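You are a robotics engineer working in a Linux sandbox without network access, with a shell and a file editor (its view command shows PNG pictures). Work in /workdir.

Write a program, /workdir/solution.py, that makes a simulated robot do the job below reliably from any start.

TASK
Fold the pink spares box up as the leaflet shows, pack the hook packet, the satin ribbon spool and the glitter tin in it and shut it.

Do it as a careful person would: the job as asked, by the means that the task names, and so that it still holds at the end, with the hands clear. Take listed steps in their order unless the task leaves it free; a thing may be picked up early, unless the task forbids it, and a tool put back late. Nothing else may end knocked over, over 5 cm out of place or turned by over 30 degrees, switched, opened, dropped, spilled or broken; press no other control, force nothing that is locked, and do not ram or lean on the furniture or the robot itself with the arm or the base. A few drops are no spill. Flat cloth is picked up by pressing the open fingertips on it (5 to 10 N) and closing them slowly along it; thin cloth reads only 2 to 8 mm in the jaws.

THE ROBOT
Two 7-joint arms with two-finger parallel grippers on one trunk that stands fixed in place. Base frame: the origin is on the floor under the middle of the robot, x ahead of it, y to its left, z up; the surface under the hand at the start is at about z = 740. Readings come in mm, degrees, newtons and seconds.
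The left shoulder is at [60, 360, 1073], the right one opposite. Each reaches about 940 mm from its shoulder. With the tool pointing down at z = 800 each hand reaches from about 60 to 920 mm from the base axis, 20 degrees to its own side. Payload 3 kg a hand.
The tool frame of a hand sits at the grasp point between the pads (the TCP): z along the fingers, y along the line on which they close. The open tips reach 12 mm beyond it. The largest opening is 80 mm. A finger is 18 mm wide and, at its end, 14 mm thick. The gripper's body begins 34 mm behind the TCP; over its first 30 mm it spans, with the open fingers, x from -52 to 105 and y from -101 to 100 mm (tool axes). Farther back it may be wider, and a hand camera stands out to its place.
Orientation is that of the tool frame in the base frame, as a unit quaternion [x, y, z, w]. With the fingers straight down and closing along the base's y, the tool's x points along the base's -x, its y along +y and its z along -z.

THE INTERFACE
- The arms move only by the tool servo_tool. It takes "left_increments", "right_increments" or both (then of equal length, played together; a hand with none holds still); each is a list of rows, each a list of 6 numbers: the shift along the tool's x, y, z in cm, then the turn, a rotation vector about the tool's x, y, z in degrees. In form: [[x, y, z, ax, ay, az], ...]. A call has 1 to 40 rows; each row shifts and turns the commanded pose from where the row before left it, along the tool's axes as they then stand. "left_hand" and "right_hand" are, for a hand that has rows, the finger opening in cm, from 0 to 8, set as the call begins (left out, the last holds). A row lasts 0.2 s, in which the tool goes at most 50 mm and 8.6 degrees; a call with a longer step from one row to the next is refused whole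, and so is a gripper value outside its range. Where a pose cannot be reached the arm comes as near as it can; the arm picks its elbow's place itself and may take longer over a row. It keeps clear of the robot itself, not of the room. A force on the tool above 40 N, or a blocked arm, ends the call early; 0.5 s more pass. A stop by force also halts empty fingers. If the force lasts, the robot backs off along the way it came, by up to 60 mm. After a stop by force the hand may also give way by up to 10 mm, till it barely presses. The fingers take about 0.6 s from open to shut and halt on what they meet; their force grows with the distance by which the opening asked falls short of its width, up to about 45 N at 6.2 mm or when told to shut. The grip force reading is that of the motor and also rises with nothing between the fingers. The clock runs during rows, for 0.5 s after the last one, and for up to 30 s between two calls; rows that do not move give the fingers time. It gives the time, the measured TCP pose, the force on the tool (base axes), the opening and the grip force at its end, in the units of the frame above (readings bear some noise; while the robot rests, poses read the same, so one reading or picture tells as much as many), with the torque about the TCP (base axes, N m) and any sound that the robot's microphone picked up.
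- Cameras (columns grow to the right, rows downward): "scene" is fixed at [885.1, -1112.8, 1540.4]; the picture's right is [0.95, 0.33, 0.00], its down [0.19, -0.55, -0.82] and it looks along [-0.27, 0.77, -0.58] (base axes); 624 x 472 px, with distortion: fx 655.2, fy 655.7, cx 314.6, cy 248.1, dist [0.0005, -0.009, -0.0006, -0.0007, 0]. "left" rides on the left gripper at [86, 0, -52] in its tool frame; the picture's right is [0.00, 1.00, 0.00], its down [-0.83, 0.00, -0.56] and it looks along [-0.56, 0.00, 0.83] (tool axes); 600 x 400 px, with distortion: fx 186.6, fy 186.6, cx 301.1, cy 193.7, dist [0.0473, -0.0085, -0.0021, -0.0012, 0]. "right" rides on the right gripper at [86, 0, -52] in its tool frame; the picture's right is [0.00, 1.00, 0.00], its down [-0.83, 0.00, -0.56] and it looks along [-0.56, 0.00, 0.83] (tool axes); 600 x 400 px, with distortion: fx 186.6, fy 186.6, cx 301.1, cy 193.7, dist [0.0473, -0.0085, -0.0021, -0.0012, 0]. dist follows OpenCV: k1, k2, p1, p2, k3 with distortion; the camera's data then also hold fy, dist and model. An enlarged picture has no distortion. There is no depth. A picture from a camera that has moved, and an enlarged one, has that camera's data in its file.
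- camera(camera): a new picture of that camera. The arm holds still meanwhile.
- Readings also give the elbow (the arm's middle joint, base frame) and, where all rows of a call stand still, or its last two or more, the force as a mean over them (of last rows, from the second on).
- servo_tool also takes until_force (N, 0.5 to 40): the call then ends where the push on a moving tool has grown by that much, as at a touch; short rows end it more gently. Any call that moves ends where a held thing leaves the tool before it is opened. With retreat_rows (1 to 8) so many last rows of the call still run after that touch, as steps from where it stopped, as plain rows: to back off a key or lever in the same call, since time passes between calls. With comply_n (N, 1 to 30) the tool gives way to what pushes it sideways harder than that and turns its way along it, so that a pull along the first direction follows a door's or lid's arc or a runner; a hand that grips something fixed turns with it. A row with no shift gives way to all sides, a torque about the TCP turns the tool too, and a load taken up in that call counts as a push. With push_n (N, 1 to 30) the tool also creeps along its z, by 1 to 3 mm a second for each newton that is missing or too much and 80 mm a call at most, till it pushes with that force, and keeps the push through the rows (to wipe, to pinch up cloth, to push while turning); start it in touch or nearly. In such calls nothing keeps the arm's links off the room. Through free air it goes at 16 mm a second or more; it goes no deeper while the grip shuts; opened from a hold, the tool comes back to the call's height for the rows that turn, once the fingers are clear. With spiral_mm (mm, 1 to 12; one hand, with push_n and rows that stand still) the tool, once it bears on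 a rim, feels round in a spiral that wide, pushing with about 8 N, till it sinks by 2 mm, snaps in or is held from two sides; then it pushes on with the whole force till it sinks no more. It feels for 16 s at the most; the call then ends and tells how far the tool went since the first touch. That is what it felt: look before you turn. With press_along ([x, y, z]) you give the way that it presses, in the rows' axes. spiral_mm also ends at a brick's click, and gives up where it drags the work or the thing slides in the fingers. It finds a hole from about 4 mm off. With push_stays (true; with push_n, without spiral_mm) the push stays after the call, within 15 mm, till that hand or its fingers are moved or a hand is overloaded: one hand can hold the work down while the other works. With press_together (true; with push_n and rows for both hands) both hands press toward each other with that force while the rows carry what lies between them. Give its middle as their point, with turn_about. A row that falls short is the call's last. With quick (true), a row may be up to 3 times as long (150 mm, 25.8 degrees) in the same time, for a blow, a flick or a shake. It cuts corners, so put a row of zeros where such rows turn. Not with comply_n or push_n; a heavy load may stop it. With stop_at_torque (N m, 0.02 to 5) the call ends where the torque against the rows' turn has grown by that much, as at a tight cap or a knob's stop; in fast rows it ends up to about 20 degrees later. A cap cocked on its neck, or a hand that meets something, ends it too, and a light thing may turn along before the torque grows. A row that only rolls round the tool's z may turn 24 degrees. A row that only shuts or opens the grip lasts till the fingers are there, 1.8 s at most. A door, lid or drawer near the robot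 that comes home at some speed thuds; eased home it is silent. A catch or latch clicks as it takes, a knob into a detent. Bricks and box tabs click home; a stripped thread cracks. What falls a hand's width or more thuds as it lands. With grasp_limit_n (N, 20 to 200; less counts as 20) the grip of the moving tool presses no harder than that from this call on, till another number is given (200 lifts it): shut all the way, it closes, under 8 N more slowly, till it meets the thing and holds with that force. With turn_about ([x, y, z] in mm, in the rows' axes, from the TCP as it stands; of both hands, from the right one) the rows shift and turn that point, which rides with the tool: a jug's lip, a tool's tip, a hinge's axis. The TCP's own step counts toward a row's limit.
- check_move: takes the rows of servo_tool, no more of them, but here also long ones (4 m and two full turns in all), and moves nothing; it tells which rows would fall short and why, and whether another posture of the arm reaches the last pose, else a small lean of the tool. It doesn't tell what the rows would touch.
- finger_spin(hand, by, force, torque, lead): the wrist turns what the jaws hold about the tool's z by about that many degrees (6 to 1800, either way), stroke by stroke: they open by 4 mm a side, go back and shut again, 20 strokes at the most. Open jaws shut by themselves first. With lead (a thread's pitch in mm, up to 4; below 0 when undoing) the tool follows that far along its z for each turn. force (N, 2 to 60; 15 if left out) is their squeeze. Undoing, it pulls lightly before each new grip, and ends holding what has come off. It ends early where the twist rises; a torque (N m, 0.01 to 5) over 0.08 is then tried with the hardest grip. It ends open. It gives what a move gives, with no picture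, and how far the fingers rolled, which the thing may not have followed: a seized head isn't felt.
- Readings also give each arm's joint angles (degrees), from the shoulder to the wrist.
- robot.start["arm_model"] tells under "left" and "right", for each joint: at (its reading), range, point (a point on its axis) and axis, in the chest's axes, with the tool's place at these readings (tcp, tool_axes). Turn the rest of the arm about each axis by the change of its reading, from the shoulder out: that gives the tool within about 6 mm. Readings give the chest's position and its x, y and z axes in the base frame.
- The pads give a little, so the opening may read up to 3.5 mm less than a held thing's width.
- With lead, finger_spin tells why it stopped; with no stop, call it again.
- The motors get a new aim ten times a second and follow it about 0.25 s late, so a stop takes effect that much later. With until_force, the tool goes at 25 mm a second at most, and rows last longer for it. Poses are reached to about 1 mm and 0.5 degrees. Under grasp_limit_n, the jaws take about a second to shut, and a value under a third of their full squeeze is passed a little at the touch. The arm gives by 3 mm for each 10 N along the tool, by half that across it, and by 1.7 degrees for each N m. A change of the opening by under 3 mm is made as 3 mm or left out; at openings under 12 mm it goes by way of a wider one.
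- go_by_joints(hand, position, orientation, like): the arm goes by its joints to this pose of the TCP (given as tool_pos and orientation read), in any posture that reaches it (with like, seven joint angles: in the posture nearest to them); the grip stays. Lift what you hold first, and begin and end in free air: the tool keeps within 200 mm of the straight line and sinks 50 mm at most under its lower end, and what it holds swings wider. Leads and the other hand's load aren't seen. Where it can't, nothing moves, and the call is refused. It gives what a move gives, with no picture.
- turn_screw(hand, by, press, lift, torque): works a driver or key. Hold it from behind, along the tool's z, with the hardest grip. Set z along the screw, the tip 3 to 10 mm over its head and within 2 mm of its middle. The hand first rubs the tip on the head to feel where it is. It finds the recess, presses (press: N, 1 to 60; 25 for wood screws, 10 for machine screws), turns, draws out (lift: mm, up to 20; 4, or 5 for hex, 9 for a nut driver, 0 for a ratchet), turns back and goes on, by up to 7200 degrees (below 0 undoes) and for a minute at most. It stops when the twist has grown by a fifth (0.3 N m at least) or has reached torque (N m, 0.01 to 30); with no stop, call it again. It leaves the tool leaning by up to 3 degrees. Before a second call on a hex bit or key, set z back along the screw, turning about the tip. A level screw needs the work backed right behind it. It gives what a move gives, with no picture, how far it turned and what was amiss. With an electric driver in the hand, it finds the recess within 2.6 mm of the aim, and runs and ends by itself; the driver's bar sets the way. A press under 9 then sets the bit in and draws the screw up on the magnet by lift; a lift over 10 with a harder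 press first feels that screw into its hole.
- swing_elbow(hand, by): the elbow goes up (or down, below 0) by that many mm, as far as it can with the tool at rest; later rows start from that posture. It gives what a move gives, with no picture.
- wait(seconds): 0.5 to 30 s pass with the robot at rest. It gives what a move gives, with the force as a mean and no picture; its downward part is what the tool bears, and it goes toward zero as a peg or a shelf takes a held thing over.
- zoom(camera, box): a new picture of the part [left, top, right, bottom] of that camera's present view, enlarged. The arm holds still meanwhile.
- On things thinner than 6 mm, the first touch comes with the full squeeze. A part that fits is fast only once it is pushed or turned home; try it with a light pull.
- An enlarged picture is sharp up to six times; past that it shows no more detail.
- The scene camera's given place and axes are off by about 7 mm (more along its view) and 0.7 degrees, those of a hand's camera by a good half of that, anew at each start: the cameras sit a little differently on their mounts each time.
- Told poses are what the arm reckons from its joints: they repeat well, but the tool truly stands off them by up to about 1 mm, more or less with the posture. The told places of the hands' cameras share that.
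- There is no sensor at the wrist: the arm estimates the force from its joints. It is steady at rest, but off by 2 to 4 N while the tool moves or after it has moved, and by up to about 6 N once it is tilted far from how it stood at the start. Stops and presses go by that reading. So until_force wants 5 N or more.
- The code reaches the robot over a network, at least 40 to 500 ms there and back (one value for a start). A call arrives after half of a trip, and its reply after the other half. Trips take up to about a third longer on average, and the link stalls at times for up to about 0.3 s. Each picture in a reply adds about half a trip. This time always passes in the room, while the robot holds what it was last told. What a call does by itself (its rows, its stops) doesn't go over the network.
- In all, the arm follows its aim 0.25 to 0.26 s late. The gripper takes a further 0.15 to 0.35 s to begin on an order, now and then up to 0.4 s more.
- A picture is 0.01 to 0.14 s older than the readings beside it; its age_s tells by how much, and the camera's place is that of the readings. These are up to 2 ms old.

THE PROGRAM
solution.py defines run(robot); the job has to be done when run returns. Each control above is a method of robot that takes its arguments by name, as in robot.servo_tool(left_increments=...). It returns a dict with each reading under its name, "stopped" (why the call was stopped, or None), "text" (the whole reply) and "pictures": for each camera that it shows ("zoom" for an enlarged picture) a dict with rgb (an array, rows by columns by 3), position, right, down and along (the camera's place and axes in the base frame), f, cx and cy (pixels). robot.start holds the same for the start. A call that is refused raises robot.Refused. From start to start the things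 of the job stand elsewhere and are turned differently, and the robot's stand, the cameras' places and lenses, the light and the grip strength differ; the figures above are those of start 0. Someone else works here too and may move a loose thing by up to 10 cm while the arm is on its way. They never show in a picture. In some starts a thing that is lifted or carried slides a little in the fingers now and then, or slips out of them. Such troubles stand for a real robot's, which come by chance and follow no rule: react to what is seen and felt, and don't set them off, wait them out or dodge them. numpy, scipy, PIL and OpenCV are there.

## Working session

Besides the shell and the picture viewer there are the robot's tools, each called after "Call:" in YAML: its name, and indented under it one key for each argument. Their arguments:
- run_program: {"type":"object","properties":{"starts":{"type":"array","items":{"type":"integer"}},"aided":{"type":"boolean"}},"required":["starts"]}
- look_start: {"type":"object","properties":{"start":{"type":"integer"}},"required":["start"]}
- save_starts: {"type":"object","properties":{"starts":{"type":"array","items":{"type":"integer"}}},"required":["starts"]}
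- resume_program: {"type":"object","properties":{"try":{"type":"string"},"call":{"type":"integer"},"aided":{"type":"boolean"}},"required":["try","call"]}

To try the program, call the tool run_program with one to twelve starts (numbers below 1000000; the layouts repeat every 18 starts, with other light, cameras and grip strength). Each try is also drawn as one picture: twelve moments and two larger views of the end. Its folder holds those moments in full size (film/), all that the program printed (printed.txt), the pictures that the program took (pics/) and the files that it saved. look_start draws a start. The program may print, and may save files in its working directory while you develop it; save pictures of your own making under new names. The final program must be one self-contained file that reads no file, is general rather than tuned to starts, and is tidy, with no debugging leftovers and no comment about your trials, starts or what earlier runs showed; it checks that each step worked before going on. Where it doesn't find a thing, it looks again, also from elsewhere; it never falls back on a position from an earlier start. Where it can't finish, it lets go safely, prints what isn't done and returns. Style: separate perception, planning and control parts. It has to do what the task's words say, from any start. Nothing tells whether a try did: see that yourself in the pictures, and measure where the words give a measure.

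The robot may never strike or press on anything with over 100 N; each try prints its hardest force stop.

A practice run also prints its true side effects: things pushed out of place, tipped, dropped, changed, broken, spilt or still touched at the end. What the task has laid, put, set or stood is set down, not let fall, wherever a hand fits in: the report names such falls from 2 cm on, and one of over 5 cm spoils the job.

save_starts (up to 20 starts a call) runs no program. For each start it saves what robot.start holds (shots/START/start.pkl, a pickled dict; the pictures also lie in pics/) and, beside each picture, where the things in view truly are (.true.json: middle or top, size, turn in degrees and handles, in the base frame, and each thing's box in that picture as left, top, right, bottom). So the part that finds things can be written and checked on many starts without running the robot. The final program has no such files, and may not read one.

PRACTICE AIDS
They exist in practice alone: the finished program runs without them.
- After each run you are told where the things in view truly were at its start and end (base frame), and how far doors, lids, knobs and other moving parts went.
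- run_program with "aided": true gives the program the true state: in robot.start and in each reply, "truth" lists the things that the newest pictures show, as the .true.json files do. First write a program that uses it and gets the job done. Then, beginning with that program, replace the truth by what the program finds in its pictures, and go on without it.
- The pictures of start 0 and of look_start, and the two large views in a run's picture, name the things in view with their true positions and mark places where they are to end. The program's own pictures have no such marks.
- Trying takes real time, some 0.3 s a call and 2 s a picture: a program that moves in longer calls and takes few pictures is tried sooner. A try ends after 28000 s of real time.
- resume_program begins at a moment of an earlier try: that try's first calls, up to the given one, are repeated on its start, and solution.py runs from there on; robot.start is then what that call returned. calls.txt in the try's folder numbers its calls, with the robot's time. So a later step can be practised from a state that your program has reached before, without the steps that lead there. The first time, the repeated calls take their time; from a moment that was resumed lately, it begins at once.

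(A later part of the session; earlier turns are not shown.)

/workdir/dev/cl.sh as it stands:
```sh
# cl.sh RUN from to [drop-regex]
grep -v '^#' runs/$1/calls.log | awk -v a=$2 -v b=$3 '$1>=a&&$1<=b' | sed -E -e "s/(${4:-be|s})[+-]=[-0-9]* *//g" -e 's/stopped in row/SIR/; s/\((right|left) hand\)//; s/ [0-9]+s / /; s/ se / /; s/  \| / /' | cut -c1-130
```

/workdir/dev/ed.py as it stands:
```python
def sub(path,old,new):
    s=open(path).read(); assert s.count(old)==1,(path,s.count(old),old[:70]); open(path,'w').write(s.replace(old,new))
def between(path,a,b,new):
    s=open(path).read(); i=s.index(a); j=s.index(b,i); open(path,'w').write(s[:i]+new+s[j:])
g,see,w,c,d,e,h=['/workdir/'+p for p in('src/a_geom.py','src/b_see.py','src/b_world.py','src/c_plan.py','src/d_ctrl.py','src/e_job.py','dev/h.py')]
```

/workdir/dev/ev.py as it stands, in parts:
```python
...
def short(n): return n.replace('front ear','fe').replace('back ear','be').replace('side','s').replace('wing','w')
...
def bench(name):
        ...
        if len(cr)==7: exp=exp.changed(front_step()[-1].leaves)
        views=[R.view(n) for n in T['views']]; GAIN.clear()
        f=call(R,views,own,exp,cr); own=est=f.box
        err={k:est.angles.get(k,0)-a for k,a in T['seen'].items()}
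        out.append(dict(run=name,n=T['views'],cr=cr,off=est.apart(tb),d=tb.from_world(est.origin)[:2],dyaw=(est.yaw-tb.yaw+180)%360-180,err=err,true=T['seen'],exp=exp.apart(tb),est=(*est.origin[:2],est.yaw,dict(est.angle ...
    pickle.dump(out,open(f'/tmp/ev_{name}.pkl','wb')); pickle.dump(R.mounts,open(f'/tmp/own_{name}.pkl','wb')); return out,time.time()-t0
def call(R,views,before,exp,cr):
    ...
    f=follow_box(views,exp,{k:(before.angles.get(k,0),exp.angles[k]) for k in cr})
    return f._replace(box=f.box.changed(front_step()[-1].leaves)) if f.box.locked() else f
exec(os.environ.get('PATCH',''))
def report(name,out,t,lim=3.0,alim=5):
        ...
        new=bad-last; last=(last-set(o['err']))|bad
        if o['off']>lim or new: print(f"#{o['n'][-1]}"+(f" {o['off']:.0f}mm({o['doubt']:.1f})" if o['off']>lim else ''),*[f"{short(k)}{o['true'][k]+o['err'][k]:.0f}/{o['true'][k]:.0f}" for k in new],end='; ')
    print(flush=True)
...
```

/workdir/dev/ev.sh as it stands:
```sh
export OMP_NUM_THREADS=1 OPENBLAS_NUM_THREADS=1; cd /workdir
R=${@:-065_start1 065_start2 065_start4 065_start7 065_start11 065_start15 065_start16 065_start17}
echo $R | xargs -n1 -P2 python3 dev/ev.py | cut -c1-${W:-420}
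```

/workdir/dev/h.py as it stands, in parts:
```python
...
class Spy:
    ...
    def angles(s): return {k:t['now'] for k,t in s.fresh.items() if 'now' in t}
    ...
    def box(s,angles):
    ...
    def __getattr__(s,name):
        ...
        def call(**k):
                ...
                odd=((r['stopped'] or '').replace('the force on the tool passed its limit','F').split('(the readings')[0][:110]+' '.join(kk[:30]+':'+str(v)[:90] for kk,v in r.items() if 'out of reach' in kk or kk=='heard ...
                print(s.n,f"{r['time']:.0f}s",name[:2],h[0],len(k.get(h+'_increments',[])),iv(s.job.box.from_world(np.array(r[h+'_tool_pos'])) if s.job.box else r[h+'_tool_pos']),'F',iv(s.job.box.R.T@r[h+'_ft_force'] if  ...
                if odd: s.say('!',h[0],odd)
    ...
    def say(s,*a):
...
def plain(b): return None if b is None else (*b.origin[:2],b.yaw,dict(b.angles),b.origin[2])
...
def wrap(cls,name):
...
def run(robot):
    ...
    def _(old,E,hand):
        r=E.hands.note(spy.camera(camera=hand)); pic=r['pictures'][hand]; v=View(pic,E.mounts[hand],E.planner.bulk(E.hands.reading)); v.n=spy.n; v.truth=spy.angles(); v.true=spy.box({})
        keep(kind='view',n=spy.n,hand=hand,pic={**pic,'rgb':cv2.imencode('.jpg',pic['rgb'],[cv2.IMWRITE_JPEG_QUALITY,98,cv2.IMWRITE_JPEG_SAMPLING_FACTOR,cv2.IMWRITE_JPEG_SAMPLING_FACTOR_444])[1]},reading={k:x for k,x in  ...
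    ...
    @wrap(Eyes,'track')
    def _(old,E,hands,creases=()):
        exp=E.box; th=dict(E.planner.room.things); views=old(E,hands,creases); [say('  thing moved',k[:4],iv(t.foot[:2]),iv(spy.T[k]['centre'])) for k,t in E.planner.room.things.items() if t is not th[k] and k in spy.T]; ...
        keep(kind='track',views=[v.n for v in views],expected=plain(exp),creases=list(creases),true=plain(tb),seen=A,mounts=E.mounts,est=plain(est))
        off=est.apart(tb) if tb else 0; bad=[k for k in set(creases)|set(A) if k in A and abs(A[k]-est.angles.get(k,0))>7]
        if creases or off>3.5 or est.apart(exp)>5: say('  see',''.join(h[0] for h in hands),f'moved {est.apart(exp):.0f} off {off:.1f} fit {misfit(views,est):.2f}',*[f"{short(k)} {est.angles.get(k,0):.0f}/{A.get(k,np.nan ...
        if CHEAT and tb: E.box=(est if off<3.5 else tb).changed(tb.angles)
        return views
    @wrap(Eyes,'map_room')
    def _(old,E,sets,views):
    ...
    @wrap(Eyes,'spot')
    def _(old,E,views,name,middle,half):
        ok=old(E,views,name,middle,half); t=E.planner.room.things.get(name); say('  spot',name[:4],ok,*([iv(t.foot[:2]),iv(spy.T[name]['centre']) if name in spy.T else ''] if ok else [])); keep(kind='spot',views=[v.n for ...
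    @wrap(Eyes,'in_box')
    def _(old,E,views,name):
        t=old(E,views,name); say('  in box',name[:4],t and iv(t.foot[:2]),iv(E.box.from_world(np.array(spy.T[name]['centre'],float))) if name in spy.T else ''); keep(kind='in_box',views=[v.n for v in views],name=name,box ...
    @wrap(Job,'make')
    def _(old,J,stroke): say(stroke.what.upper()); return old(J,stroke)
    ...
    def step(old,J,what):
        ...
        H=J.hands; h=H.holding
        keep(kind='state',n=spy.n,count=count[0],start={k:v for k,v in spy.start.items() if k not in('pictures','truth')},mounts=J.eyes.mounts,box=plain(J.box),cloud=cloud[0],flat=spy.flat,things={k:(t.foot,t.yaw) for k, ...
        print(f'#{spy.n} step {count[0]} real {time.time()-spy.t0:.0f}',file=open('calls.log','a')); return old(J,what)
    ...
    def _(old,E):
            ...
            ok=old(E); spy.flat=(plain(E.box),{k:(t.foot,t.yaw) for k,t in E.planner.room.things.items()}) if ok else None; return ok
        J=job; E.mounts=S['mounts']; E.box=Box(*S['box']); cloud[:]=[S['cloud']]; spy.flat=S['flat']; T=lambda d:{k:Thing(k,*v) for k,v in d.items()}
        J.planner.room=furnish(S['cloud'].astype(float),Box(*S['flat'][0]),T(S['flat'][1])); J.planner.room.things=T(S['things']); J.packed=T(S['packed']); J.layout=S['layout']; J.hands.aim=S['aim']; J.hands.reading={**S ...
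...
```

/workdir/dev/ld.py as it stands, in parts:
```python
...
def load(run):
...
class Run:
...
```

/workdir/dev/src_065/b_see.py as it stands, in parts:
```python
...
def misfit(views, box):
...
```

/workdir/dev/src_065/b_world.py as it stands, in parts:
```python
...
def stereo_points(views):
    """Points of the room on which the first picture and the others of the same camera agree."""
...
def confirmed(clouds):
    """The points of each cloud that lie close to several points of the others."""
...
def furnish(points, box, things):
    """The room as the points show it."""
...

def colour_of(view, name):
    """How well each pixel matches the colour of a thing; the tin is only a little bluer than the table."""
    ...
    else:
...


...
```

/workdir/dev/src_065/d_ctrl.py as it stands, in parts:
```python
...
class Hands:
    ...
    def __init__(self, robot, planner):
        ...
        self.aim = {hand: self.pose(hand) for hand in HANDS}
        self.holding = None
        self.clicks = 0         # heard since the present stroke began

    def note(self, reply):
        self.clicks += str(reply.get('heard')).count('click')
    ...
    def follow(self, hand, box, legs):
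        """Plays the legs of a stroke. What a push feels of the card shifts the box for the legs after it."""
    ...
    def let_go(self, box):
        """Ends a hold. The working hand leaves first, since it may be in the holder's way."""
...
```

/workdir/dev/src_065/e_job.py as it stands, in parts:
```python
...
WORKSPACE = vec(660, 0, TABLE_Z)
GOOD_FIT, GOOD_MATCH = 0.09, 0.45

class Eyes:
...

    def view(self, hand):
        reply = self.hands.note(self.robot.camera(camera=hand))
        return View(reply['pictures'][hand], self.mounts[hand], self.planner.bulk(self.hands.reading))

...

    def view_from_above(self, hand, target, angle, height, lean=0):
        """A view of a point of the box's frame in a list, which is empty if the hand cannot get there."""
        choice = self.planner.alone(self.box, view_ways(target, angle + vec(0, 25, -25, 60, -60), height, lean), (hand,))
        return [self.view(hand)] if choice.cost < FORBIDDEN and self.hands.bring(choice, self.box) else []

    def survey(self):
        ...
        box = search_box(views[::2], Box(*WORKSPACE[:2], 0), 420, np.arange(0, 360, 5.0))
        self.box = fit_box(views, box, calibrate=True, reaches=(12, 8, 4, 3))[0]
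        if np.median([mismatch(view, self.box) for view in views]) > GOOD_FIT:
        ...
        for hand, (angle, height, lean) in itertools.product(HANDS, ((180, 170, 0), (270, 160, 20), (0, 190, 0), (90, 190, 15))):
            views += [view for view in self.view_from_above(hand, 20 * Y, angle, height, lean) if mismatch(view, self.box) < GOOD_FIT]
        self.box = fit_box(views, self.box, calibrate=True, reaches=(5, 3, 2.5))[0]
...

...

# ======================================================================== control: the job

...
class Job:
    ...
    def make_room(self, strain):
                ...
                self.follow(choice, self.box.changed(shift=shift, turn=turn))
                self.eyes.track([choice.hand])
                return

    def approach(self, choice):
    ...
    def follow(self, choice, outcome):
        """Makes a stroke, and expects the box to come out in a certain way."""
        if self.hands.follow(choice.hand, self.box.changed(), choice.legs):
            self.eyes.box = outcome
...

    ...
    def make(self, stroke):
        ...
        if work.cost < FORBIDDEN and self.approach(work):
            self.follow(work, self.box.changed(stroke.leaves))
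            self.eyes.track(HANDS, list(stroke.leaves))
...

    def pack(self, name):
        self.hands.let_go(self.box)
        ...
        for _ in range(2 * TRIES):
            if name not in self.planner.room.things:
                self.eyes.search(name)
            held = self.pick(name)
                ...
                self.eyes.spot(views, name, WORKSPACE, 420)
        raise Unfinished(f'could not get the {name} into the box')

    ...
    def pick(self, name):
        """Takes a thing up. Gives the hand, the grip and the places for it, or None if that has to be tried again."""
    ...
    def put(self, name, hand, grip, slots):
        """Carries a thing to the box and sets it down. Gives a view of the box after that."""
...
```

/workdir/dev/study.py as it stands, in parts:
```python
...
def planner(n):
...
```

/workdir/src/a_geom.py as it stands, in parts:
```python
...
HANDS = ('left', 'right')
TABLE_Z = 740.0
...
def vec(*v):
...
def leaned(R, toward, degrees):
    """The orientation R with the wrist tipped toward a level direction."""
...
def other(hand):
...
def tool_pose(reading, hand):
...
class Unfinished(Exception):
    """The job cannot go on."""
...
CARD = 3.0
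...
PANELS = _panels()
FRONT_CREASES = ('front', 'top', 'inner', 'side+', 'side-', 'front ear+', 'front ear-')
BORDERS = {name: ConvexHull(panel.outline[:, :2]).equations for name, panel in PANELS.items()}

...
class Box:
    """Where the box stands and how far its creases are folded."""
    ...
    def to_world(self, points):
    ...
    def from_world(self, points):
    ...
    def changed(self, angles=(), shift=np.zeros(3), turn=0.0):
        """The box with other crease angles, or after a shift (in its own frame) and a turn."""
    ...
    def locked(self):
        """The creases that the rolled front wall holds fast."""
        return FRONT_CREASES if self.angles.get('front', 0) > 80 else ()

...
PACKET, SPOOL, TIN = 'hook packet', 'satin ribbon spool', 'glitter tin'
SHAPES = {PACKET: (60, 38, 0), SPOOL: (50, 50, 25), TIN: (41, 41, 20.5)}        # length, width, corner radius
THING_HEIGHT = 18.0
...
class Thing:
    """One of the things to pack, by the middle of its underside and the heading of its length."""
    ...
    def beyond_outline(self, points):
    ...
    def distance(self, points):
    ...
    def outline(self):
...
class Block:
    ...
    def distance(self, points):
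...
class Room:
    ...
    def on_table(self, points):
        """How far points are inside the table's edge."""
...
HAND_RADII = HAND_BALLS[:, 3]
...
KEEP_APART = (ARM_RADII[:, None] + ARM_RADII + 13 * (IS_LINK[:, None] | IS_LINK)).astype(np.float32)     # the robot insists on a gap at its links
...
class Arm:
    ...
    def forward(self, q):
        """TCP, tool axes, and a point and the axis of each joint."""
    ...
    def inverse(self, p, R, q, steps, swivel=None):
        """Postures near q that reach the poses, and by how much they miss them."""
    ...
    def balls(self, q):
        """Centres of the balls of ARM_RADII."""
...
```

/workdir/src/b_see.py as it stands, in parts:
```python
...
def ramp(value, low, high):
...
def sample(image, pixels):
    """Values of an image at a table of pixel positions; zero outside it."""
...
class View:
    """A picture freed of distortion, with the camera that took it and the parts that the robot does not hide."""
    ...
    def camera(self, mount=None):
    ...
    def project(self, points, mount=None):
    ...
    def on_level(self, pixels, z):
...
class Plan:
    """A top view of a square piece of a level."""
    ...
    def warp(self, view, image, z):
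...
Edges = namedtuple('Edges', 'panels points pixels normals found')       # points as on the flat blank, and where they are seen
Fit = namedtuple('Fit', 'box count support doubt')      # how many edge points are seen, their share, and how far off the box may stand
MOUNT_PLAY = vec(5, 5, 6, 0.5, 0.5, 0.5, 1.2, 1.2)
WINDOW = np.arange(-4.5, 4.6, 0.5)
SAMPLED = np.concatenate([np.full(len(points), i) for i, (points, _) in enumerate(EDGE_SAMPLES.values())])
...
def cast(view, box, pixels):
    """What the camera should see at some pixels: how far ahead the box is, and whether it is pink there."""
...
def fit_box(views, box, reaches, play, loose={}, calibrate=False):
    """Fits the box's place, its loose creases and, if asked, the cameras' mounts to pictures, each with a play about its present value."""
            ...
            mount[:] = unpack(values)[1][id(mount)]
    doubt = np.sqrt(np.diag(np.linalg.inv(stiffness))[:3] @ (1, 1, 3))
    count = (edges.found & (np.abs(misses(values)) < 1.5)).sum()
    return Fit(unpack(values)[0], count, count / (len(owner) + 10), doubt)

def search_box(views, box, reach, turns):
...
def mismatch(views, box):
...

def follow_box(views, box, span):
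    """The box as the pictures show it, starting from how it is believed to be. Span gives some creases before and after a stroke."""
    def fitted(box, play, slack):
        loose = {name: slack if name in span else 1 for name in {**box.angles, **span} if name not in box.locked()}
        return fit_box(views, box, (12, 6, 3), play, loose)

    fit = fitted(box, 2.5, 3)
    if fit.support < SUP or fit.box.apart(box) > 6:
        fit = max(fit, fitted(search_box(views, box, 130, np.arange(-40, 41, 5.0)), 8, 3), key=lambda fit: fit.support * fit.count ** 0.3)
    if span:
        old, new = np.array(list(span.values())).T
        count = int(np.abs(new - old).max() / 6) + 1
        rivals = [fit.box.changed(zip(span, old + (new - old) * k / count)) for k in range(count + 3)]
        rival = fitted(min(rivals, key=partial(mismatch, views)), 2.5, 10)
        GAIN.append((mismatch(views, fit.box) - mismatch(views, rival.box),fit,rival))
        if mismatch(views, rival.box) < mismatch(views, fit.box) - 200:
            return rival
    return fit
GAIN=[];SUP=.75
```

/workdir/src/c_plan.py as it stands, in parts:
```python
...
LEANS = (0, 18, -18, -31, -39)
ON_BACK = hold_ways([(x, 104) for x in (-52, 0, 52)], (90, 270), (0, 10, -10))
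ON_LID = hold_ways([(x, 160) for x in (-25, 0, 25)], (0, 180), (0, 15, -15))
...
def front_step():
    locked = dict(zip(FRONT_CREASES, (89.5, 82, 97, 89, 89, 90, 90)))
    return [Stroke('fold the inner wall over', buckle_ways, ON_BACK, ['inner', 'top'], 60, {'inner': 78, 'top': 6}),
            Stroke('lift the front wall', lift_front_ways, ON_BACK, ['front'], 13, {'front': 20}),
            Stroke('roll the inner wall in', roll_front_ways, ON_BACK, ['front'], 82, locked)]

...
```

View /workdir/dev/m.png

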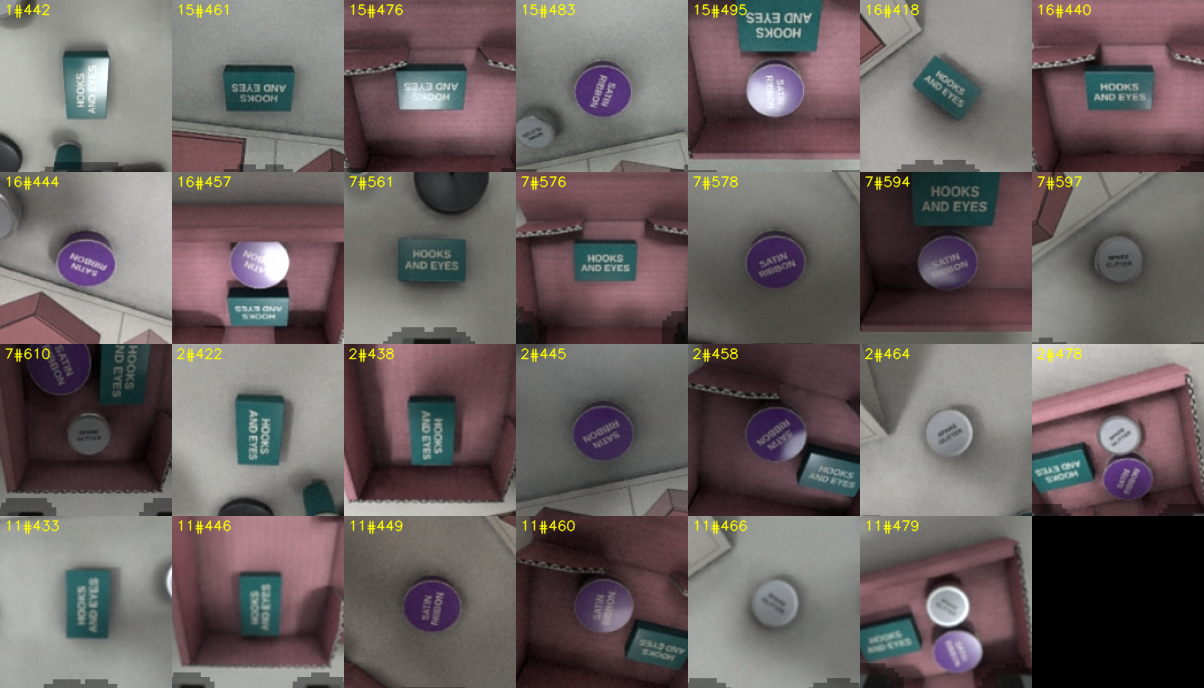

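```bash
cd /workdir/dev; export OMP_NUM_THREADS=1 OPENBLAS_NUM_THREADS=1; cat > /tmp/e.py <<'E'
from ed import *
s=open(w).read(); s=s[:s.index("def colour_of(")]+'''def on_table_clues(name, view):
    """How well each pixel matches the colour of a thing, and how far it tells anything: glare and card do not."""
    if name == TIN:         # only a little bluer than the table
        grey = ramp(np.abs(view.warm + 0.015), 0.085, 0.055) * ramp(view.blue, 0.17, 0.13) * ramp(view.light, -0.85, -0.65)
        return np.clip(view.blue / 0.06, -0.5, 1.2) * grey, view.clear * (1 - view.pink)
    if name == SPOOL:
        match = ramp(view.blue, 0.08, 0.2) * ramp(view.warm, 0, 0.04)
    else:
        match = ramp(view.warm, -0.06, -0.2) * ramp(view.blue, -0.02, 0.03)
    match = np.maximum(match, ndimage.binary_fill_holes(match > 0.5) & (match <= 0.5))
    beside = cv2.dilate(match, np.ones((31, 31)))
    return match, view.clear * np.maximum(match, (1 - view.pink) * (1 - beside * ramp(view.light, 0.1, 0.25)))


def in_box_clues(box, others, view):
    """Which pixels are not card, and which of them show the floor of the box where no other thing lies."""
    pixels = np.mgrid[:view.size[0], :view.size[1]].T.astype(float)
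    with np.errstate(all='ignore'):
        tops, feet = (view.on_level(pixels, box.origin[2] + CARD + height) for height in (THING_HEIGHT, 0))
    eye, axes = view.camera()
    known = view.clear & (cast(view, box, pixels)[0] > (tops - eye) @ axes[:, 2]) & (np.abs(box.from_world(tops)[..., :2]) < (90, 70)).all(-1)
    for thing, level in itertools.product(others, (tops, feet)):
        known &= thing.beyond_outline(box.from_world(level)) > 2
    return 1 - view.pink, cv2.erode(known.astype(np.uint8), np.ones((5, 5)))


def find_thing(views, name, clues, middle, half, cell, free):
    """The likeliest place of a thing on the level of a point and around it, and how good the match is (0 to 1)."""
    plan, z = Plan(middle, half + 48, cell), middle[2]
    spots = np.concatenate([plan.corner + cell * np.mgrid[:plan.count, :plan.count].T, np.full((plan.count, plan.count, 1), z)], -1)
    total, weights, known = 0, 1e-6, 0
    for view in views:
        images = np.dstack(clues(view))
        levels = [plan.warp(view, images, level) for level in [z + THING_HEIGHT] + [z] * (name != TIN)]
        colour, telling = np.min(levels, 0)[..., 0], levels[0][..., 1]
        weight = telling * (300 / np.linalg.norm(spots - view.camera()[0], axis=-1)) ** 3
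        total, weights, known = total + weight * colour, weights + weight, np.maximum(known, telling)
    evidence = np.dstack([known * total / weights, known]).astype(np.float32)
    yaws = np.arange(0, 180, 3.0) if name == PACKET else [0.0]
    around = cell * (np.mgrid[:2 * int(48 / cell) + 1, :2 * int(48 / cell) + 1].T - int(48 / cell))

    def mean_in(shape):
        sums = cv2.filter2D(evidence, -1, shape / shape.sum(), borderType=cv2.BORDER_CONSTANT)
        return 1.2 * sums[..., 0] / (sums[..., 1] + 0.2)

    scores = []
    for yaw in yaws:
        beyond = Thing(name, np.zeros(3), yaw).beyond_outline(around)
        inside = ramp(beyond, cell / 2, -cell / 2)
        scores.append(mean_in(inside) - mean_in(ramp(beyond, 12, 8) - inside))
    scores = np.array(scores) * (free(spots) & (np.abs(spots - middle).max(-1) <= half))
    i, row, column = np.unravel_index(scores.argmax(), scores.shape)
    return Thing(name, spots[row, column], yaws[i]), scores.max()
'''
open(w,'w').write(s)
E
PYTHONPATH=. python3 /tmp/e.py; cd ..; cat > dev/th.py <<'E'
"""benchmark of find_thing on hover views and in-box views"""
exec(open('/workdir/dev/ld.py').read()); exec(os.environ.get('PATCH',''))
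for name in sys.argv[1:]:
    R=Run(name); packed={}; O={n:o for o in pickle.load(open(f'/tmp/ev_{name}.pkl','rb')) for n in o['n']}; print(name[4:],end=': '); cnt={}
    for d in R.D:
        if d['kind'] not in('spot','in_box'): continue
        n=d['views'][0]; k=d['name']; t=R.V[n]['things'].get(k); cnt[d['kind'],k]=cnt.get((d['kind'],k),0)+1
        if t is None or cnt[d['kind'],k]>2: continue
        v=R.view(n); c=vec(*t['centre'][:2],740); yes=lambda s:True
        if d['kind']=='spot':
            if t['centre'][2]>750.5: continue
            a,m=find_thing([v],k,partial(on_table_clues,k),c,130,3.,yes); a=find_thing([v],k,partial(on_table_clues,k),a.foot,6,1.,yes)[0]
            m2=find_thing([v],k,partial(on_table_clues,k),c,130,3.,lambda s:np.linalg.norm(s-c,axis=-1)>45)[1]
        else:
            b=Box(*O[n]['est']); ins=lambda s:(np.abs(b.from_world(s)[...,:2]-(0,1.5))<(70,45)).all(-1); cl=partial(in_box_clues,b,[p for q,p in packed.items() if q!=k])
            a,m=find_thing([v],k,cl,b.origin+3*Z,90,2.,ins); packed[k]=Thing(k,b.from_world(a.foot),a.yaw-b.yaw)
            m2=find_thing([v],TIN,partial(in_box_clues,b,list(packed.values())),b.origin+3*Z,90,2.,ins)[1]
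        print(f"{'B' if d['kind']=='in_box' else ''}{k[0]}{n} {m:.2f}/{m2:.2f} {np.linalg.norm(a.foot[:2]-c[:2]):.1f}"+(f" y{(a.yaw-t['yaw']+90)%180-90:.0f}" if k==PACKET else ''),end='; ')
    print(flush=True)
E
ls runs | grep -E '^065_start[0-9]+$' | xargs -n1 -P2 python3 dev/th.py
```

```text
start1: h442 0.55/0.34 1.4 y2; h446 0.85/0.57 1.0 y-1; 
start11: h433 0.85/0.05 1.0 y1; Bh446 0.88/0.00 2.9 y-1; s449 0.82/0.00 2.2; Bs460 0.86/0.01 1.5; g466 0.93/0.20 1.0; Bg479 0.89/0.00 1.7; 
start15: h461 0.84/0.07 1.4 y1; Bh476 0.92/0.00 0.9 y1; Bh476 0.92/0.00 0.9 y1; s483 0.80/0.00 3.2; Bs495 0.87/0.00 1.6; Bs495 0.87/0.00 1.6; 
start16: h418 0.85/0.27 1.4 y1; h423 0.88/0.37 1.4 y1; Bh440 0.91/0.00 1.1 y-1; s444 0.83/0.00 2.2; Bs457 0.83/0.00 3.1; Bs457 0.83/0.00 3.1; 
start17: h429 0.89/0.27 1.4 y-1; Bh444 0.91/0.00 1.1 y-1; s448 0.83/0.00 3.6; Bs461 0.85/0.00 5.5; Bs461 0.85/0.00 5.5; g539 0.87/0.13 1.4; Bg550 0.91/0.00 1.9; 
start2: h422 0.84/0.38 1.4 y-1; Bh438 0.89/0.00 3.1 y1; s445 0.81/0.00 1.4; Bs458 0.79/0.00 2.6; g464 0.87/0.14 3.0; Bg478 0.90/0.00 0.4; 
start4: h437 0.86/0.54 1.0 y-1; Bh450 0.92/0.00 2.2 y1; s457 0.81/0.00 2.0; Bs472 0.85/0.00 2.2; g478 0.86/0.22 1.4; Bg489 0.91/0.00 0.4; 
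start7: h561 0.86/0.29 2.2 y1; Bh576 0.91/0.00 1.2 y1; s578 0.82/0.00 2.0; Bs594 0.85/0.00 1.9; g597 0.87/0.25 1.0; Bg610 0.90/0.00 1.6; 
```

```bash
cd /workdir/dev; export OMP_NUM_THREADS=1 OPENBLAS_NUM_THREADS=1; cat > /tmp/e.py <<'E'
from ed import *
s=open(see).read(); s=s[:s.index("def follow_box(")]+'''def follow_box(views, box, span):
    """The box as the pictures show it, starting from how it is believed to be. Span gives some creases before and after a stroke."""
    def fitted(box, play, slack):
        loose = {name: slack if name in span else 1 for name in {**box.angles, **span} if name not in box.locked()}
        return fit_box(views, box, (12, 6, 3), play, loose)

    fit = fitted(box, 2.5, 3)
    if fit.support < 0.75 or fit.box.apart(box) > 6:
        fit = max(fit, fitted(search_box(views, box, 130, np.arange(-40, 41, 5.0)), 8, 3), key=lambda fit: fit.support * fit.count ** 0.3)
    if span:
        old, new = np.array(list(span.values())).T
        count = int(np.abs(new - old).max() / 6) + 1
        rivals = [fit.box.changed(zip(span, old + (new - old) * k / count)) for k in range(count + 3)]
        rival = fitted(min(rivals, key=partial(mismatch, views)), 2.5, 10)
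        if mismatch(views, rival.box) < mismatch(views, fit.box) - CLEARLY:
            return rival
    return fit


def study_box(views, box, creases):
    """The box as the pictures show it, when some of its creases may stand at any angle."""
    fit = follow_box(views, box, {})
    for name in [name for name in PANELS if name in creases] * 2:
        rivals = sorted((fit.box.changed({name: angle}) for angle in range(-30, 125, 8)), key=partial(mismatch, views))
        for rival in [fit_box(views, rival, (12, 6, 3), 2.5, dict.fromkeys(creases, 10)) for rival in rivals[:4]]:
            if mismatch(views, rival.box) < mismatch(views, fit.box) - CLEARLY / 2:
                fit = rival
    return fit
'''
s=s.replace("'box count support doubt')      # how many edge points are seen, their share, and how far off the box may stand","'box count support')        # with the number and the share of its edge points that are seen")
s=s.replace("    doubt = np.sqrt(np.diag(np.linalg.inv(stiffness))[:3] @ (1, 1, 3))\n","").replace("(len(owner) + 10), doubt)","(len(owner) + 10))")
s=s.replace("WINDOW = np.arange(-4.5","CLEARLY = 200       # pixels by which one reading of the pictures has to beat another\nWINDOW = np.arange(-4.5")
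open(see,'w').write(s)

between(e,"GOOD_FIT, GOOD_MATCH","    def view(self, hand):",'''GOOD_FIT, GOOD_MATCH = 0.5, 0.45


class Eyes:
    """Takes pictures with the hands' cameras and keeps what they tell of the box and the room."""

    def __init__(self, robot, hands, planner):
        self.robot, self.hands, self.planner = robot, hands, planner
        self.box, self.sure = None, False

''')
sub(e,"self.mounts[hand]","self.hands.mounts[hand]")
between(e,"        self.box = fit_box(views, box, calibrate=True","# ======================================================================== control: the job",'''        self.box, _, support = fit_box(views, box, (12, 8, 4, 3), 25, calibrate=True)
        if support < GOOD_FIT:
            return False
        self.map_room(sets, views)
        for hand, (angle, height, lean) in itertools.product(HANDS, ((180, 170, 0), (270, 160, 20), (0, 190, 0), (90, 190, 15))):
            views += self.view_from_above(hand, 20 * Y, angle, height, lean)
        self.box = fit_box(views, self.box, (6, 3, 2.5), 25, calibrate=True).box
        self.map_room(sets, views)
        return True

    def map_room(self, sets, views):
        points = confirmed([stereo_points(group[k:] + group[:k]) for group in sets for k in (0, 2)])
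        self.planner.room = furnish(points, self.box, {})
        found = {name: find_thing(views, name, partial(on_table_clues, name), WORKSPACE, 420, 3.0, self.open_table) for name in SHAPES}
        self.planner.room = furnish(points, self.box, {name: thing for name, (thing, match) in found.items() if match > GOOD_MATCH - 0.15})

    def open_table(self, spots):
        """Where on the table anything could lie."""
        room = self.planner.room
        return np.all([room.on_table(spots) > -60] + [block.distance(spots) > 10 for block in room.fixtures if isinstance(block, Block)], 0)

    def free_table(self, spots):
        """Where a thing to pack could have got to, outside the box."""
        apart = (np.abs(self.box.from_world(spots)[..., :2]) > (95, 75)).any(-1)
        return self.open_table(spots) & apart & (self.planner.room.fixtures[-1].distance(spots + 9 * Z) > 10)

    def track(self, hands, span={}):
        """Looks at the box: where it stands now, and how the creases of a stroke have come out. Gives the views."""
        views = [self.view(hand) for hand in hands]
        self.believe(follow_box(views, self.box, span))
        for name, thing in self.planner.room.things.items():
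            clues, top = partial(on_table_clues, name), thing.outline() + THING_HEIGHT * Z
            near = [view for view in views if np.linalg.norm(view.camera()[0] - thing.foot) < 420]
            in_sight = any(sample(clues(view)[1], view.project(top[None])).min() > 0.9 for view in near)
            if in_sight and find_thing(near, name, clues, thing.foot, 6, 3.0, self.open_table)[1] < 0.2:
                self.spot(near, name, thing.foot, 120, GOOD_MATCH + 0.15)
        return views

    def believe(self, fit):
        self.sure = fit.support > GOOD_FIT and fit.box.apart(self.box) < 20
        self.box = fit.box.changed(LOCKED if fit.box.locked() else {})

    def review(self, creases=()):
        """Looks at the box from above with both hands, for when it is not as it was believed to be."""
        views = [view for hand, angle in zip(HANDS, (0, 180)) for view in self.view_from_above(hand, 20 * Y, angle, 210, 15)]
        if views:
            self.believe(study_box(views, self.box, creases))

    def spot(self, views, name, middle, half, least=GOOD_MATCH):
        """Looks for a thing around a point of the table and enters it in the room."""
        clues = partial(on_table_clues, name)
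        thing, match = find_thing(views, name, clues, middle, half, 3.0, self.free_table)
        if match > least:
            self.planner.room.things[name] = find_thing(views, name, clues, thing.foot, 6, 1.0, self.free_table)[0]
        return match > least

    def search(self, name):
        """Looks for a thing from above one place of the table after another."""
        for place, hand in itertools.product(((620, 0), (620, -250), (620, 250), (450, -100)), HANDS):
            views = self.view_from_above(hand, self.box.from_world(vec(*place, TABLE_Z)), 180 - self.box.yaw, 260)
            if views and self.spot(views, name, WORKSPACE, 420):
                return True
        return False

    def in_box(self, views, packed, name):
        """The things that lie in the box, in its frame: those packed before, which may have been nudged, and another if it is seen."""
        def inside(spots):
            return (np.abs(self.box.from_world(spots)[..., :2] - (0, 1.5)) < (70, 45)).all(-1)

        def found(name, clues, middle, half):
            thing, match = find_thing(views, name, clues, self.box.to_world(middle), half, 2.0, inside)
            return {name: Thing(name, self.box.from_world(thing.foot), thing.yaw - self.box.yaw)} if match > GOOD_MATCH else {}

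        things = dict(packed)
        for known in set(packed) - {TIN}:
            things.update(found(known, partial(on_table_clues, known), packed[known].foot, 30))
        return {**things, **found(name, partial(in_box_clues, self.box, things.values()), CARD * Z, 90)}


''')
sub(g,"FRONT_CREASES = ('front', 'top', 'inner', 'side+', 'side-', 'front ear+', 'front ear-')\n","LOCKED = {'front': 89.5, 'top': 82, 'inner': 97, 'side+': 89, 'side-': 89, 'front ear+': 90, 'front ear-': 90}\n")
sub(g,"return FRONT_CREASES if self.angles.get('front', 0) > 80 else ()","return LOCKED if self.angles.get('front', 0) > 80 else {}")
sub(c,"    locked = dict(zip(FRONT_CREASES, (89.5, 82, 97, 89, 89, 90, 90)))\n","")
sub(c,"['front'], 82, locked)","['front'], 82, LOCKED)")
sub(c,"60, {'inner': 78, 'top': 6})","60, {'inner': 78, 'top': 6, 'front': 0})")
sub(c,"(90, 270), (0, 10, -10))","(90, 270), (0, 10, -10), force=24)")
sub(d,"        self.holding = None\n        self.clicks","        self.mounts = {hand: np.zeros(len(MOUNT_PLAY)) for hand in HANDS}\n        self.holding = None\n        self.clicks")
sub(d,"        self.clicks = 0\n        for leg in legs:","        self.clicks = 0\n        box = box.changed(shift=-vec(*self.mounts[hand][6:], 0) @ box.R)     # as this arm reckons its place\n        for leg in legs:")
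sub(e,"self.hands.follow(choice.hand, self.box.changed(), choice.legs)","self.hands.follow(choice.hand, self.box, choice.legs)")
sub(e,"""                self.eyes.track([choice.hand])
                return
""","""                self.look([choice.hand])
                return
""")
sub(e,"""        self.eyes.track([choice.hand])
        return self.box.apart(planned) < 9
""","""        return self.look([choice.hand]) and self.box.apart(planned) < 9

    def look(self, hands):
        \"\"\"Checks on the box. Tells whether the hands could stay where they were for that.\"\"\"
        self.eyes.track(hands)
        if self.eyes.sure:
            return True
        self.hands.let_go(self.box)
        self.eyes.review()
        return False
""")
between(e,"            self.follow(work, self.box.changed(stroke.leaves))","    def pack(","""            span = {name: (self.box.angles.get(name, 0), angle) for name, angle in stroke.leaves.items()}
            self.follow(work, self.box.changed(stroke.leaves))
            self.eyes.track(HANDS, span)
            if not (self.eyes.sure and stroke.done(self.box)):
                self.planner.failures.append(self.hands.holding)
                self.hands.let_go(self.box)
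                self.eyes.review(list(span))
        if not stroke.done(self.box):
            self.planner.failures += [work, self.hands.holding]
            self.hands.let_go(self.box)

""")
between(e,"            if name not in self.planner.room.things:\n","        raise Unfinished(f'could not get","""            if name in self.planner.room.things or self.eyes.search(name):
                held = self.pick(name)
                if held is None:
                    continue
                views = self.put(name, *held)
                self.packed = self.eyes.in_box(views, self.packed, name)
                if name in self.packed:
                    return
            views = [view for angle in (270, 90) for view in self.eyes.view_from_above(HANDS, np.zeros(3), angle, 170)]
            self.packed = self.eyes.in_box(views, self.packed, name)
            if name in self.packed:
                return
            self.eyes.spot(views, name, WORKSPACE, 420)
""")
sub(e,"def view_from_above(self, hand, target","def view_from_above(self, hands, target")
sub(e,"which is empty if the hand cannot get there","which is empty if none of the hands can get there")
sub(e,"height, lean), (hand,))\n        return [self.view(hand)] if","height, lean), hands)\n        return [self.view(choice.hand)] if")
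s=open(e).read().replace("self.view_from_above(hand, ","self.view_from_above([hand], "); open(e,'w').write(s)
# harness
sub(h,"View(pic,E.mounts[hand]","View(pic,E.hands.mounts[hand]")
s=open(h).read().replace("mounts=E.mounts","mounts=E.hands.mounts").replace("mounts=J.eyes.mounts","mounts=J.hands.mounts").replace("E.mounts=S['mounts']","E.hands.mounts={k:np.append(m,[0,0])[:8] for k,m in S['mounts'].items()}")
s=s.replace("def _(old,E,hands,creases=()):","def _(old,E,hands,creases={}):").replace("fit {misfit(views,est):.2f}","sup {spy.fit.support:.2f}").replace("creases=list(creases),","creases=list(creases),span=creases,")
s=s.replace("    @wrap(Eyes,'map_room')","""    @wrap(Eyes,'believe')
    def _(old,E,fit): spy.fit=fit; return old(E,fit)
    @wrap(Eyes,'review')
    def _(old,E,creases=()):
        old(E,creases); tb=spy.box(E.box.angles); A=spy.angles(); say('  REVIEW',f'off {E.box.apart(tb) if tb else -1:.1f} sup {spy.fit.support:.2f}',*[f"{short(k)} {E.box.angles.get(k,0):.0f}/{A.get(k,np.nan):.0f}" for k in creases])
    @wrap(Eyes,'map_room')""")
s=s.replace("def _(old,E,views,name,middle,half):\n        ok=old(E,views,name,middle,half);","def _(old,E,views,name,middle,*a):\n        ok=old(E,views,name,middle,*a);")
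s=s.replace("def _(old,E,views,name):\n        t=old(E,views,name); say(","def _(old,E,views,packed,name):\n        r=old(E,views,packed,name); t=r.get(name); say(").replace("box=plain(E.box)); return t\n","box=plain(E.box)); return r\n")
s=s.replace("f\"w{r[h+'_grip_width']:.0f}\",odd","f\"w{r[h+'_grip_width']:.0f} H{np.linalg.norm(r[other(h)+'_ft_force']):.0f}\",odd")
open(h,'w').write(s)
v='/workdir/dev/ev.py'
s=open(v).read().replace("; GAIN.clear()","").replace("doubt=f.doubt,","doubt=0,").replace(",gain=[(g,a.box.angles[cr[0]],b.box.angles[cr[0]],a.support,b.support) for g,a,b in GAIN]",",gain=[]").replace("({o['doubt']:.1f})","")
s=s.replace("    return f._replace(","    if cr and (f.support<.5 or abs(f.box.angles[cr[0]]-exp.angles[cr[0]])>15): f=study_box(views,f.box,cr)\n    return f._replace(")
open(v,'w').write(s)
E
PYTHONPATH=. python3 /tmp/e.py; cd ..; time W=330 sh dev/ev.sh $(ls runs | grep -E '^06[12]_start[0-9]+$') 2>&1
```

```text
061_start5 43 off med 0.9 90% 1.3 max 2.5 sup 0.86/0.73 10s | #147 fe-92/86; #252 fe-86/68; #307 inner2/0; #321 front8/-0; #351 inner8/0; 
061_start6 49 off med 1.1 90% 1.6 max 1.9 sup 0.88/0.74 14s | #193 inner-8/-1; #390 inner1/1; 
061_start9 43 off med 1.1 90% 1.8 max 2.4 sup 0.84/0.73 11s | #247 inner6/4; #282 inner6/4; 
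061_start8 44 off med 1.7 90% 2.4 max 3.8 sup 0.88/0.61 49s | #138 fe+92/86; #142 4mm; #188 inner1/4; #229 inner36/6; 
062_start10 45 off med 1.5 90% 2.2 max 10.4 sup 0.86/0.39 43s | #132 fe+94/85; #224 inner12/1; #235 10mm front0/12; #275 front19/14; #297 3mm; #326 s+81/86; 
062_start14 41 off med 1.0 90% 1.6 max 2.1 sup 0.88/0.70 24s | #98 s-13/19; #289 inner19/5 front0/9; 
062_start12 83 off med 1.3 90% 2.6 max 23.4 sup 0.87/0.32 53s | #141 fe+92/85; #235 inner12/1 front0/11; #247 3mm; #265 3mm; #276 3mm; #600 3mm; #654 23mm w+89/74; 
062_start16 84 off med 1.3 90% 2.2 max 42.7 sup 0.91/0.16 63s | #184 front0/9 inner19/6; #197 43mm; #244 fe+74/85; #284 fe-78/86; #654 15mm lid0/6; #676 18mm; 
real	2m49.925s
user	4m47.042s
sys	0m1.356s
```

```bash
cd /workdir; export OMP_NUM_THREADS=1 OPENBLAS_NUM_THREADS=1; cat dev/fake.py | cut -c1-220; sh dev/cl.sh 065_start15 360 372 'w' | cut -c1-150; grep -h -i 'blocked\|would meet\|NO WAY\|REFUSED' runs/065_*/log.txt | cut -c1-200
```

```text
"""kinematic stand-in for smoke tests of the control flow: python3 dev/fake.py N (needs dev/worlds/N.pkl)"""
import sys,pickle,json,os,numpy as np
os.makedirs(f'/tmp/fk{sys.argv[1]}',exist_ok=True); os.chdir(f'/tmp/fk{sys.argv[1]}'); [open(f,'w') for f in('log.txt','calls.log','data.pkl')]
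G={}; exec(compile(open('/workdir/solution.py').read(),'solution.py','exec'),G); Rot=G['Rotation']; n=sys.argv[1]
st,P,b,th=pickle.load(open(f'/workdir/dev/worlds/{n}.pkl','rb'))
class Fake:
    class Refused(Exception): pass
    def __init__(s):
        s.start={**st,'pictures':pickle.load(open(f'/workdir/shots/{n}/start.pkl','rb'))['pictures']}
        s.A={h:G['Arm'](s.start,h) for h in('left','right')}; s.q={h:s.A[h].zero.copy() for h in s.A}; s.t=0; s.cmd={h:s.fk(h) for h in s.A}; s.w={h:80. for h in s.A}; s.grip=0
    def fk(s,h): p,R,_,_=s.A[h].forward(s.q[h][None]); return p[0],R[0]
    def rep(s,**k):
        r={k:v for k,v in s.start.items() if k not in('pictures','arm_model')}; r.update(time=s.t,heard='click',stopped=None,**k)
        for h in s.A: p,R=s.fk(h); r.update({h+'_tool_pos':p.tolist(),h+'_orientation':Rot.from_matrix(R).as_quat().tolist(),h+'_joint angles':s.q[h].tolist(),h+'_grip_width':s.w[h]})
        return r
    def servo_tool(s,**k):
        json.dumps(k)
        for h in s.A:
            rows=k.get(h+'_increments')
            if not rows: continue
            assert len(rows)<=40
            if h+'_hand' in k: assert 0<=k[h+'_hand']<=8; s.w[h]=k[h+'_hand']*10 or (s.w[h]-(20 if s.w[h] in(80,58,70,61) else 11) if k.get('grasp_limit_n')==24 else 0)
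            for r in np.array(rows):
                assert np.linalg.norm(r[:3])<=5*(3 if k.get('quick') else 1) and np.linalg.norm(r[3:])<=8.6*(3 if k.get('quick') else 1),r
                p,R=s.cmd[h]; s.cmd[h]=(p+R@r[:3]*10,R@Rot.from_rotvec(r[3:],degrees=True).as_matrix())
                q,e=s.A[h].inverse(s.cmd[h][0][None],s.cmd[h][1][None],s.q[h][None],5); s.q[h]=q[0]; s.t+=.2
                if e[0]>2: s.cmd[h]=s.fk(h); return s.rep(**{h+' hand out of reach':str(q.round())})
        s.t+=.7; return s.rep()
    def go_by_joints(s,hand,position,orientation,like):
        s.t+=2+np.abs(np.array(like)-s.q[hand]).max()/50; s.q[hand]=np.array(like); s.cmd[hand]=s.fk(hand); return s.rep()
    def wait(s,seconds): s.t+=seconds; return s.rep()
    def camera(s,camera): return s.rep(pictures=s.start['pictures'])
G['GIVE']*=0; box=G['Box'](*b)
G.update(follow_box=lambda v,b,c:b,search_box=lambda *a:box,fit_box=lambda v,b,*a,**k:(b,),mismatch=lambda v,b:0,stereo_points=lambda v:0,confirmed=lambda c:P,
  find_thing=lambda v,name,m,half,cell,free:(G['Thing'](name,*th[name]),1))
G['Eyes'].in_box=lambda E,v,name:E.robot.transfer.slots[0][1]
f=Fake(); G['run'](f); print(open('log.txt').read())
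360 l 8 [42 190 15] F [1 3 5] w50 [590 -198 70] be+=83 be-=84 flap=58 fe+=90 inner=102 s+=89 s-=89 
361 l 4 [41 189 15] F [5 8 27] w50 [591 -198 70] be+=83 be-=84 flap=58 fe+=90 inner=102 s+=89 s-=89 
362 l 3 [41 189 15] F [3 6 27] w50 [591 -198 70] be+=83 be-=84 flap=58 fe+=90 inner=102 s+=89 s-=89 
363 go r 0 [-154 105 347] F [1 2 1] w52 [591 -198 70] be+=83 be-=84 flap=58 fe+=90 inner=102 s+=89 s-=89 
364 r 8 [-142 184 137] F [1 2 1] w52 [591 -198 70] be+=83 be-=84 flap=58 fe+=90 inner=102 s+=89 s-=89 
366 r 6 [-142 183 12] F [-0 2 2] w12 [591 -198 70] be+=83 be-=84 flap=58 fe+=90 inner=102 s+=89 s-=89 
367 r 22 [-69 182 35] F [-4 3 4] w0 SIR 22 : the arm was blocked (forearm on the other arm); the commanded pose is now the m | [59
368 r 4 [-70 183 37] F [-0 4 1] w0 SIR 3 : the arm was blocked (hand on something outside); the commanded pose is now the m | [593
369 r 4 [-88 183 131] F [-0 1 1] w0 [600 -188 66] be+=83 be-=84 flap=58 inner=102 s+=89 s-=89 top=77 
372 r 10 [-182 89 261] F [2 1 -2] w0 [600 -188 66] be+=82 be-=84 flap=58 inner=102 s+=89 s-=89 top=77 
#413 848s ! r right hand out of reach, appro:row 16 (row 16: the arm would meet the other arm; short by 9.0 mm and 1.0 degrees)
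#414 849s ! r right hand out of reach, appro:row 1 (row 1: the arm would meet the other arm; short by 4.0 mm and 0.0 degrees)
#414 849s   NO WAY right [14 10] [72 23 3 118 -43 53 -51] [76 24 -0 118 -43 53 -51] [14 48 4 85 18 74 -150]
#367 771s ! r stopped in row 22 (left hand): the arm was blocked (forearm on the other arm); the commanded pose is now the m
#368 772s ! r stopped in row 3 (left hand): the arm was blocked (hand on something outside); the commanded pose is now the m
#627 1195s ! r right hand out of reach, appro:row 11 (row 11: the arm would meet the other arm; short by 4.0 mm and 0.0 degrees)
#628 1196s ! r right hand out of reach, appro:row 1 (row 1: the arm would meet the other arm; short by 17.0 mm and 0.0 degrees)
#628 1196s   NO WAY right [31 20] [56 7 8 123 -54 65 32] [63 18 -0 119 -57 59 38] [13 65 6 59 41 72 -120]
#639 1222s ! r right hand out of reach, appro:row 14 (row 14: the arm would meet the other arm; short by 18.0 mm and 4.0 degrees)
#640 1223s ! r right hand out of reach, appro:row 1 (row 1: the arm would meet the other arm; short by 19.0 mm and 4.0 degrees)
#640 1223s   NO WAY right [37 30] [54 8 4 126 -50 61 40] [63 16 -0 123 -57 59 40] [16 65 2 59 45 73 58]
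```

```bash
cd /workdir; export OMP_NUM_THREADS=1 OPENBLAS_NUM_THREADS=1; cat > /tmp/t.py <<'E'
exec(open('/workdir/dev/ld.py').read())
R=Run('065_start15'); A=R.pl.arms; print(len(HAND_RADII),A['left'].forward(A['left'].zero[None])[2][0].round())
def near(qr,ql):
    a,b=A['right'].balls(np.array([qr],float))[0],A['left'].balls(np.array([ql],float))[0]; G=np.linalg.norm(a[:,None]-b,axis=-1)-KEEP_APART; n=len(HAND_RADII)
    return [(int(i-n),int(j-n),round(G[i,j])) for i,j in zip(*np.unravel_index(np.argsort(G,axis=None)[:4],G.shape))]
print(near([72,23,3,118,-43,53,-51],[14,48,4,85,18,74,-150])); print(near([56,7,8,123,-54,65,32],[13,65,6,59,41,72,-120])); print(near([54,8,4,126,-50,61,40],[16,65,2,59,45,73,58]))
r=R.V[365]['reading']; ql,qr=np.array(r['left_joint angles']),np.array(r['right_joint angles']); b=Box(591,-198,70); p,Rm=tool_pose(r,'right'); print(ql,qr,b.from_world(p),(b.R.T@Rm).round(2))
for lean in(12,22):
    p2,R2=b.to_world(vec(-69,182,35)),leaned(Rm,b.R@-X,lean-2); q=A['right'].inverse(p2[None],R2[None],qr[None],12)[0][0]; print(q,near(q,ql))
E
python3 /tmp/t.py
```

```text
32 [[  60.  360. 1073.]
 [  60.  360. 1073.]
 [  42.  366. 1388.]
 [ 117.  332. 1394.]
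 [ 455.  178. 1267.]
 [ 455.  178. 1267.]
 [ 535.  142. 1160.]]
[(-1, 10, 14), (-1, 11, 15), (-2, 10, 34), (-2, 11, 39)]
[(-1, 12, 32), (-3, 9, 38), (-2, 12, 39), (-4, 9, 40)]
[(-1, 9, 34), (-2, 9, 35), (-3, 9, 43), (-1, 12, 44)]
[ 52.4  37.4  -1.1 117.4   1.7  25.  -60.4] [ 33.7 -15.6 -21.3 170.7 -10.4  23.4 -47.4] [-142.4  184.9  137.2] [[-1. -0.  0.]
 [-0.  1. -0.]
 [-0. -0. -1.]]
[ -9.   19.8  26.5 162.5  -6.8  -7.3 -47.6] [(-15, -10, 18), (-13, -12, 18), (-11, -14, 18), (-13, -10, 19)]
[-13.8  25.5  18.8 161.5 -40.8 -18.7 -27.3] [(-15, -10, 30), (-13, -12, 30), (-11, -14, 30), (-13, -10, 31)]
```

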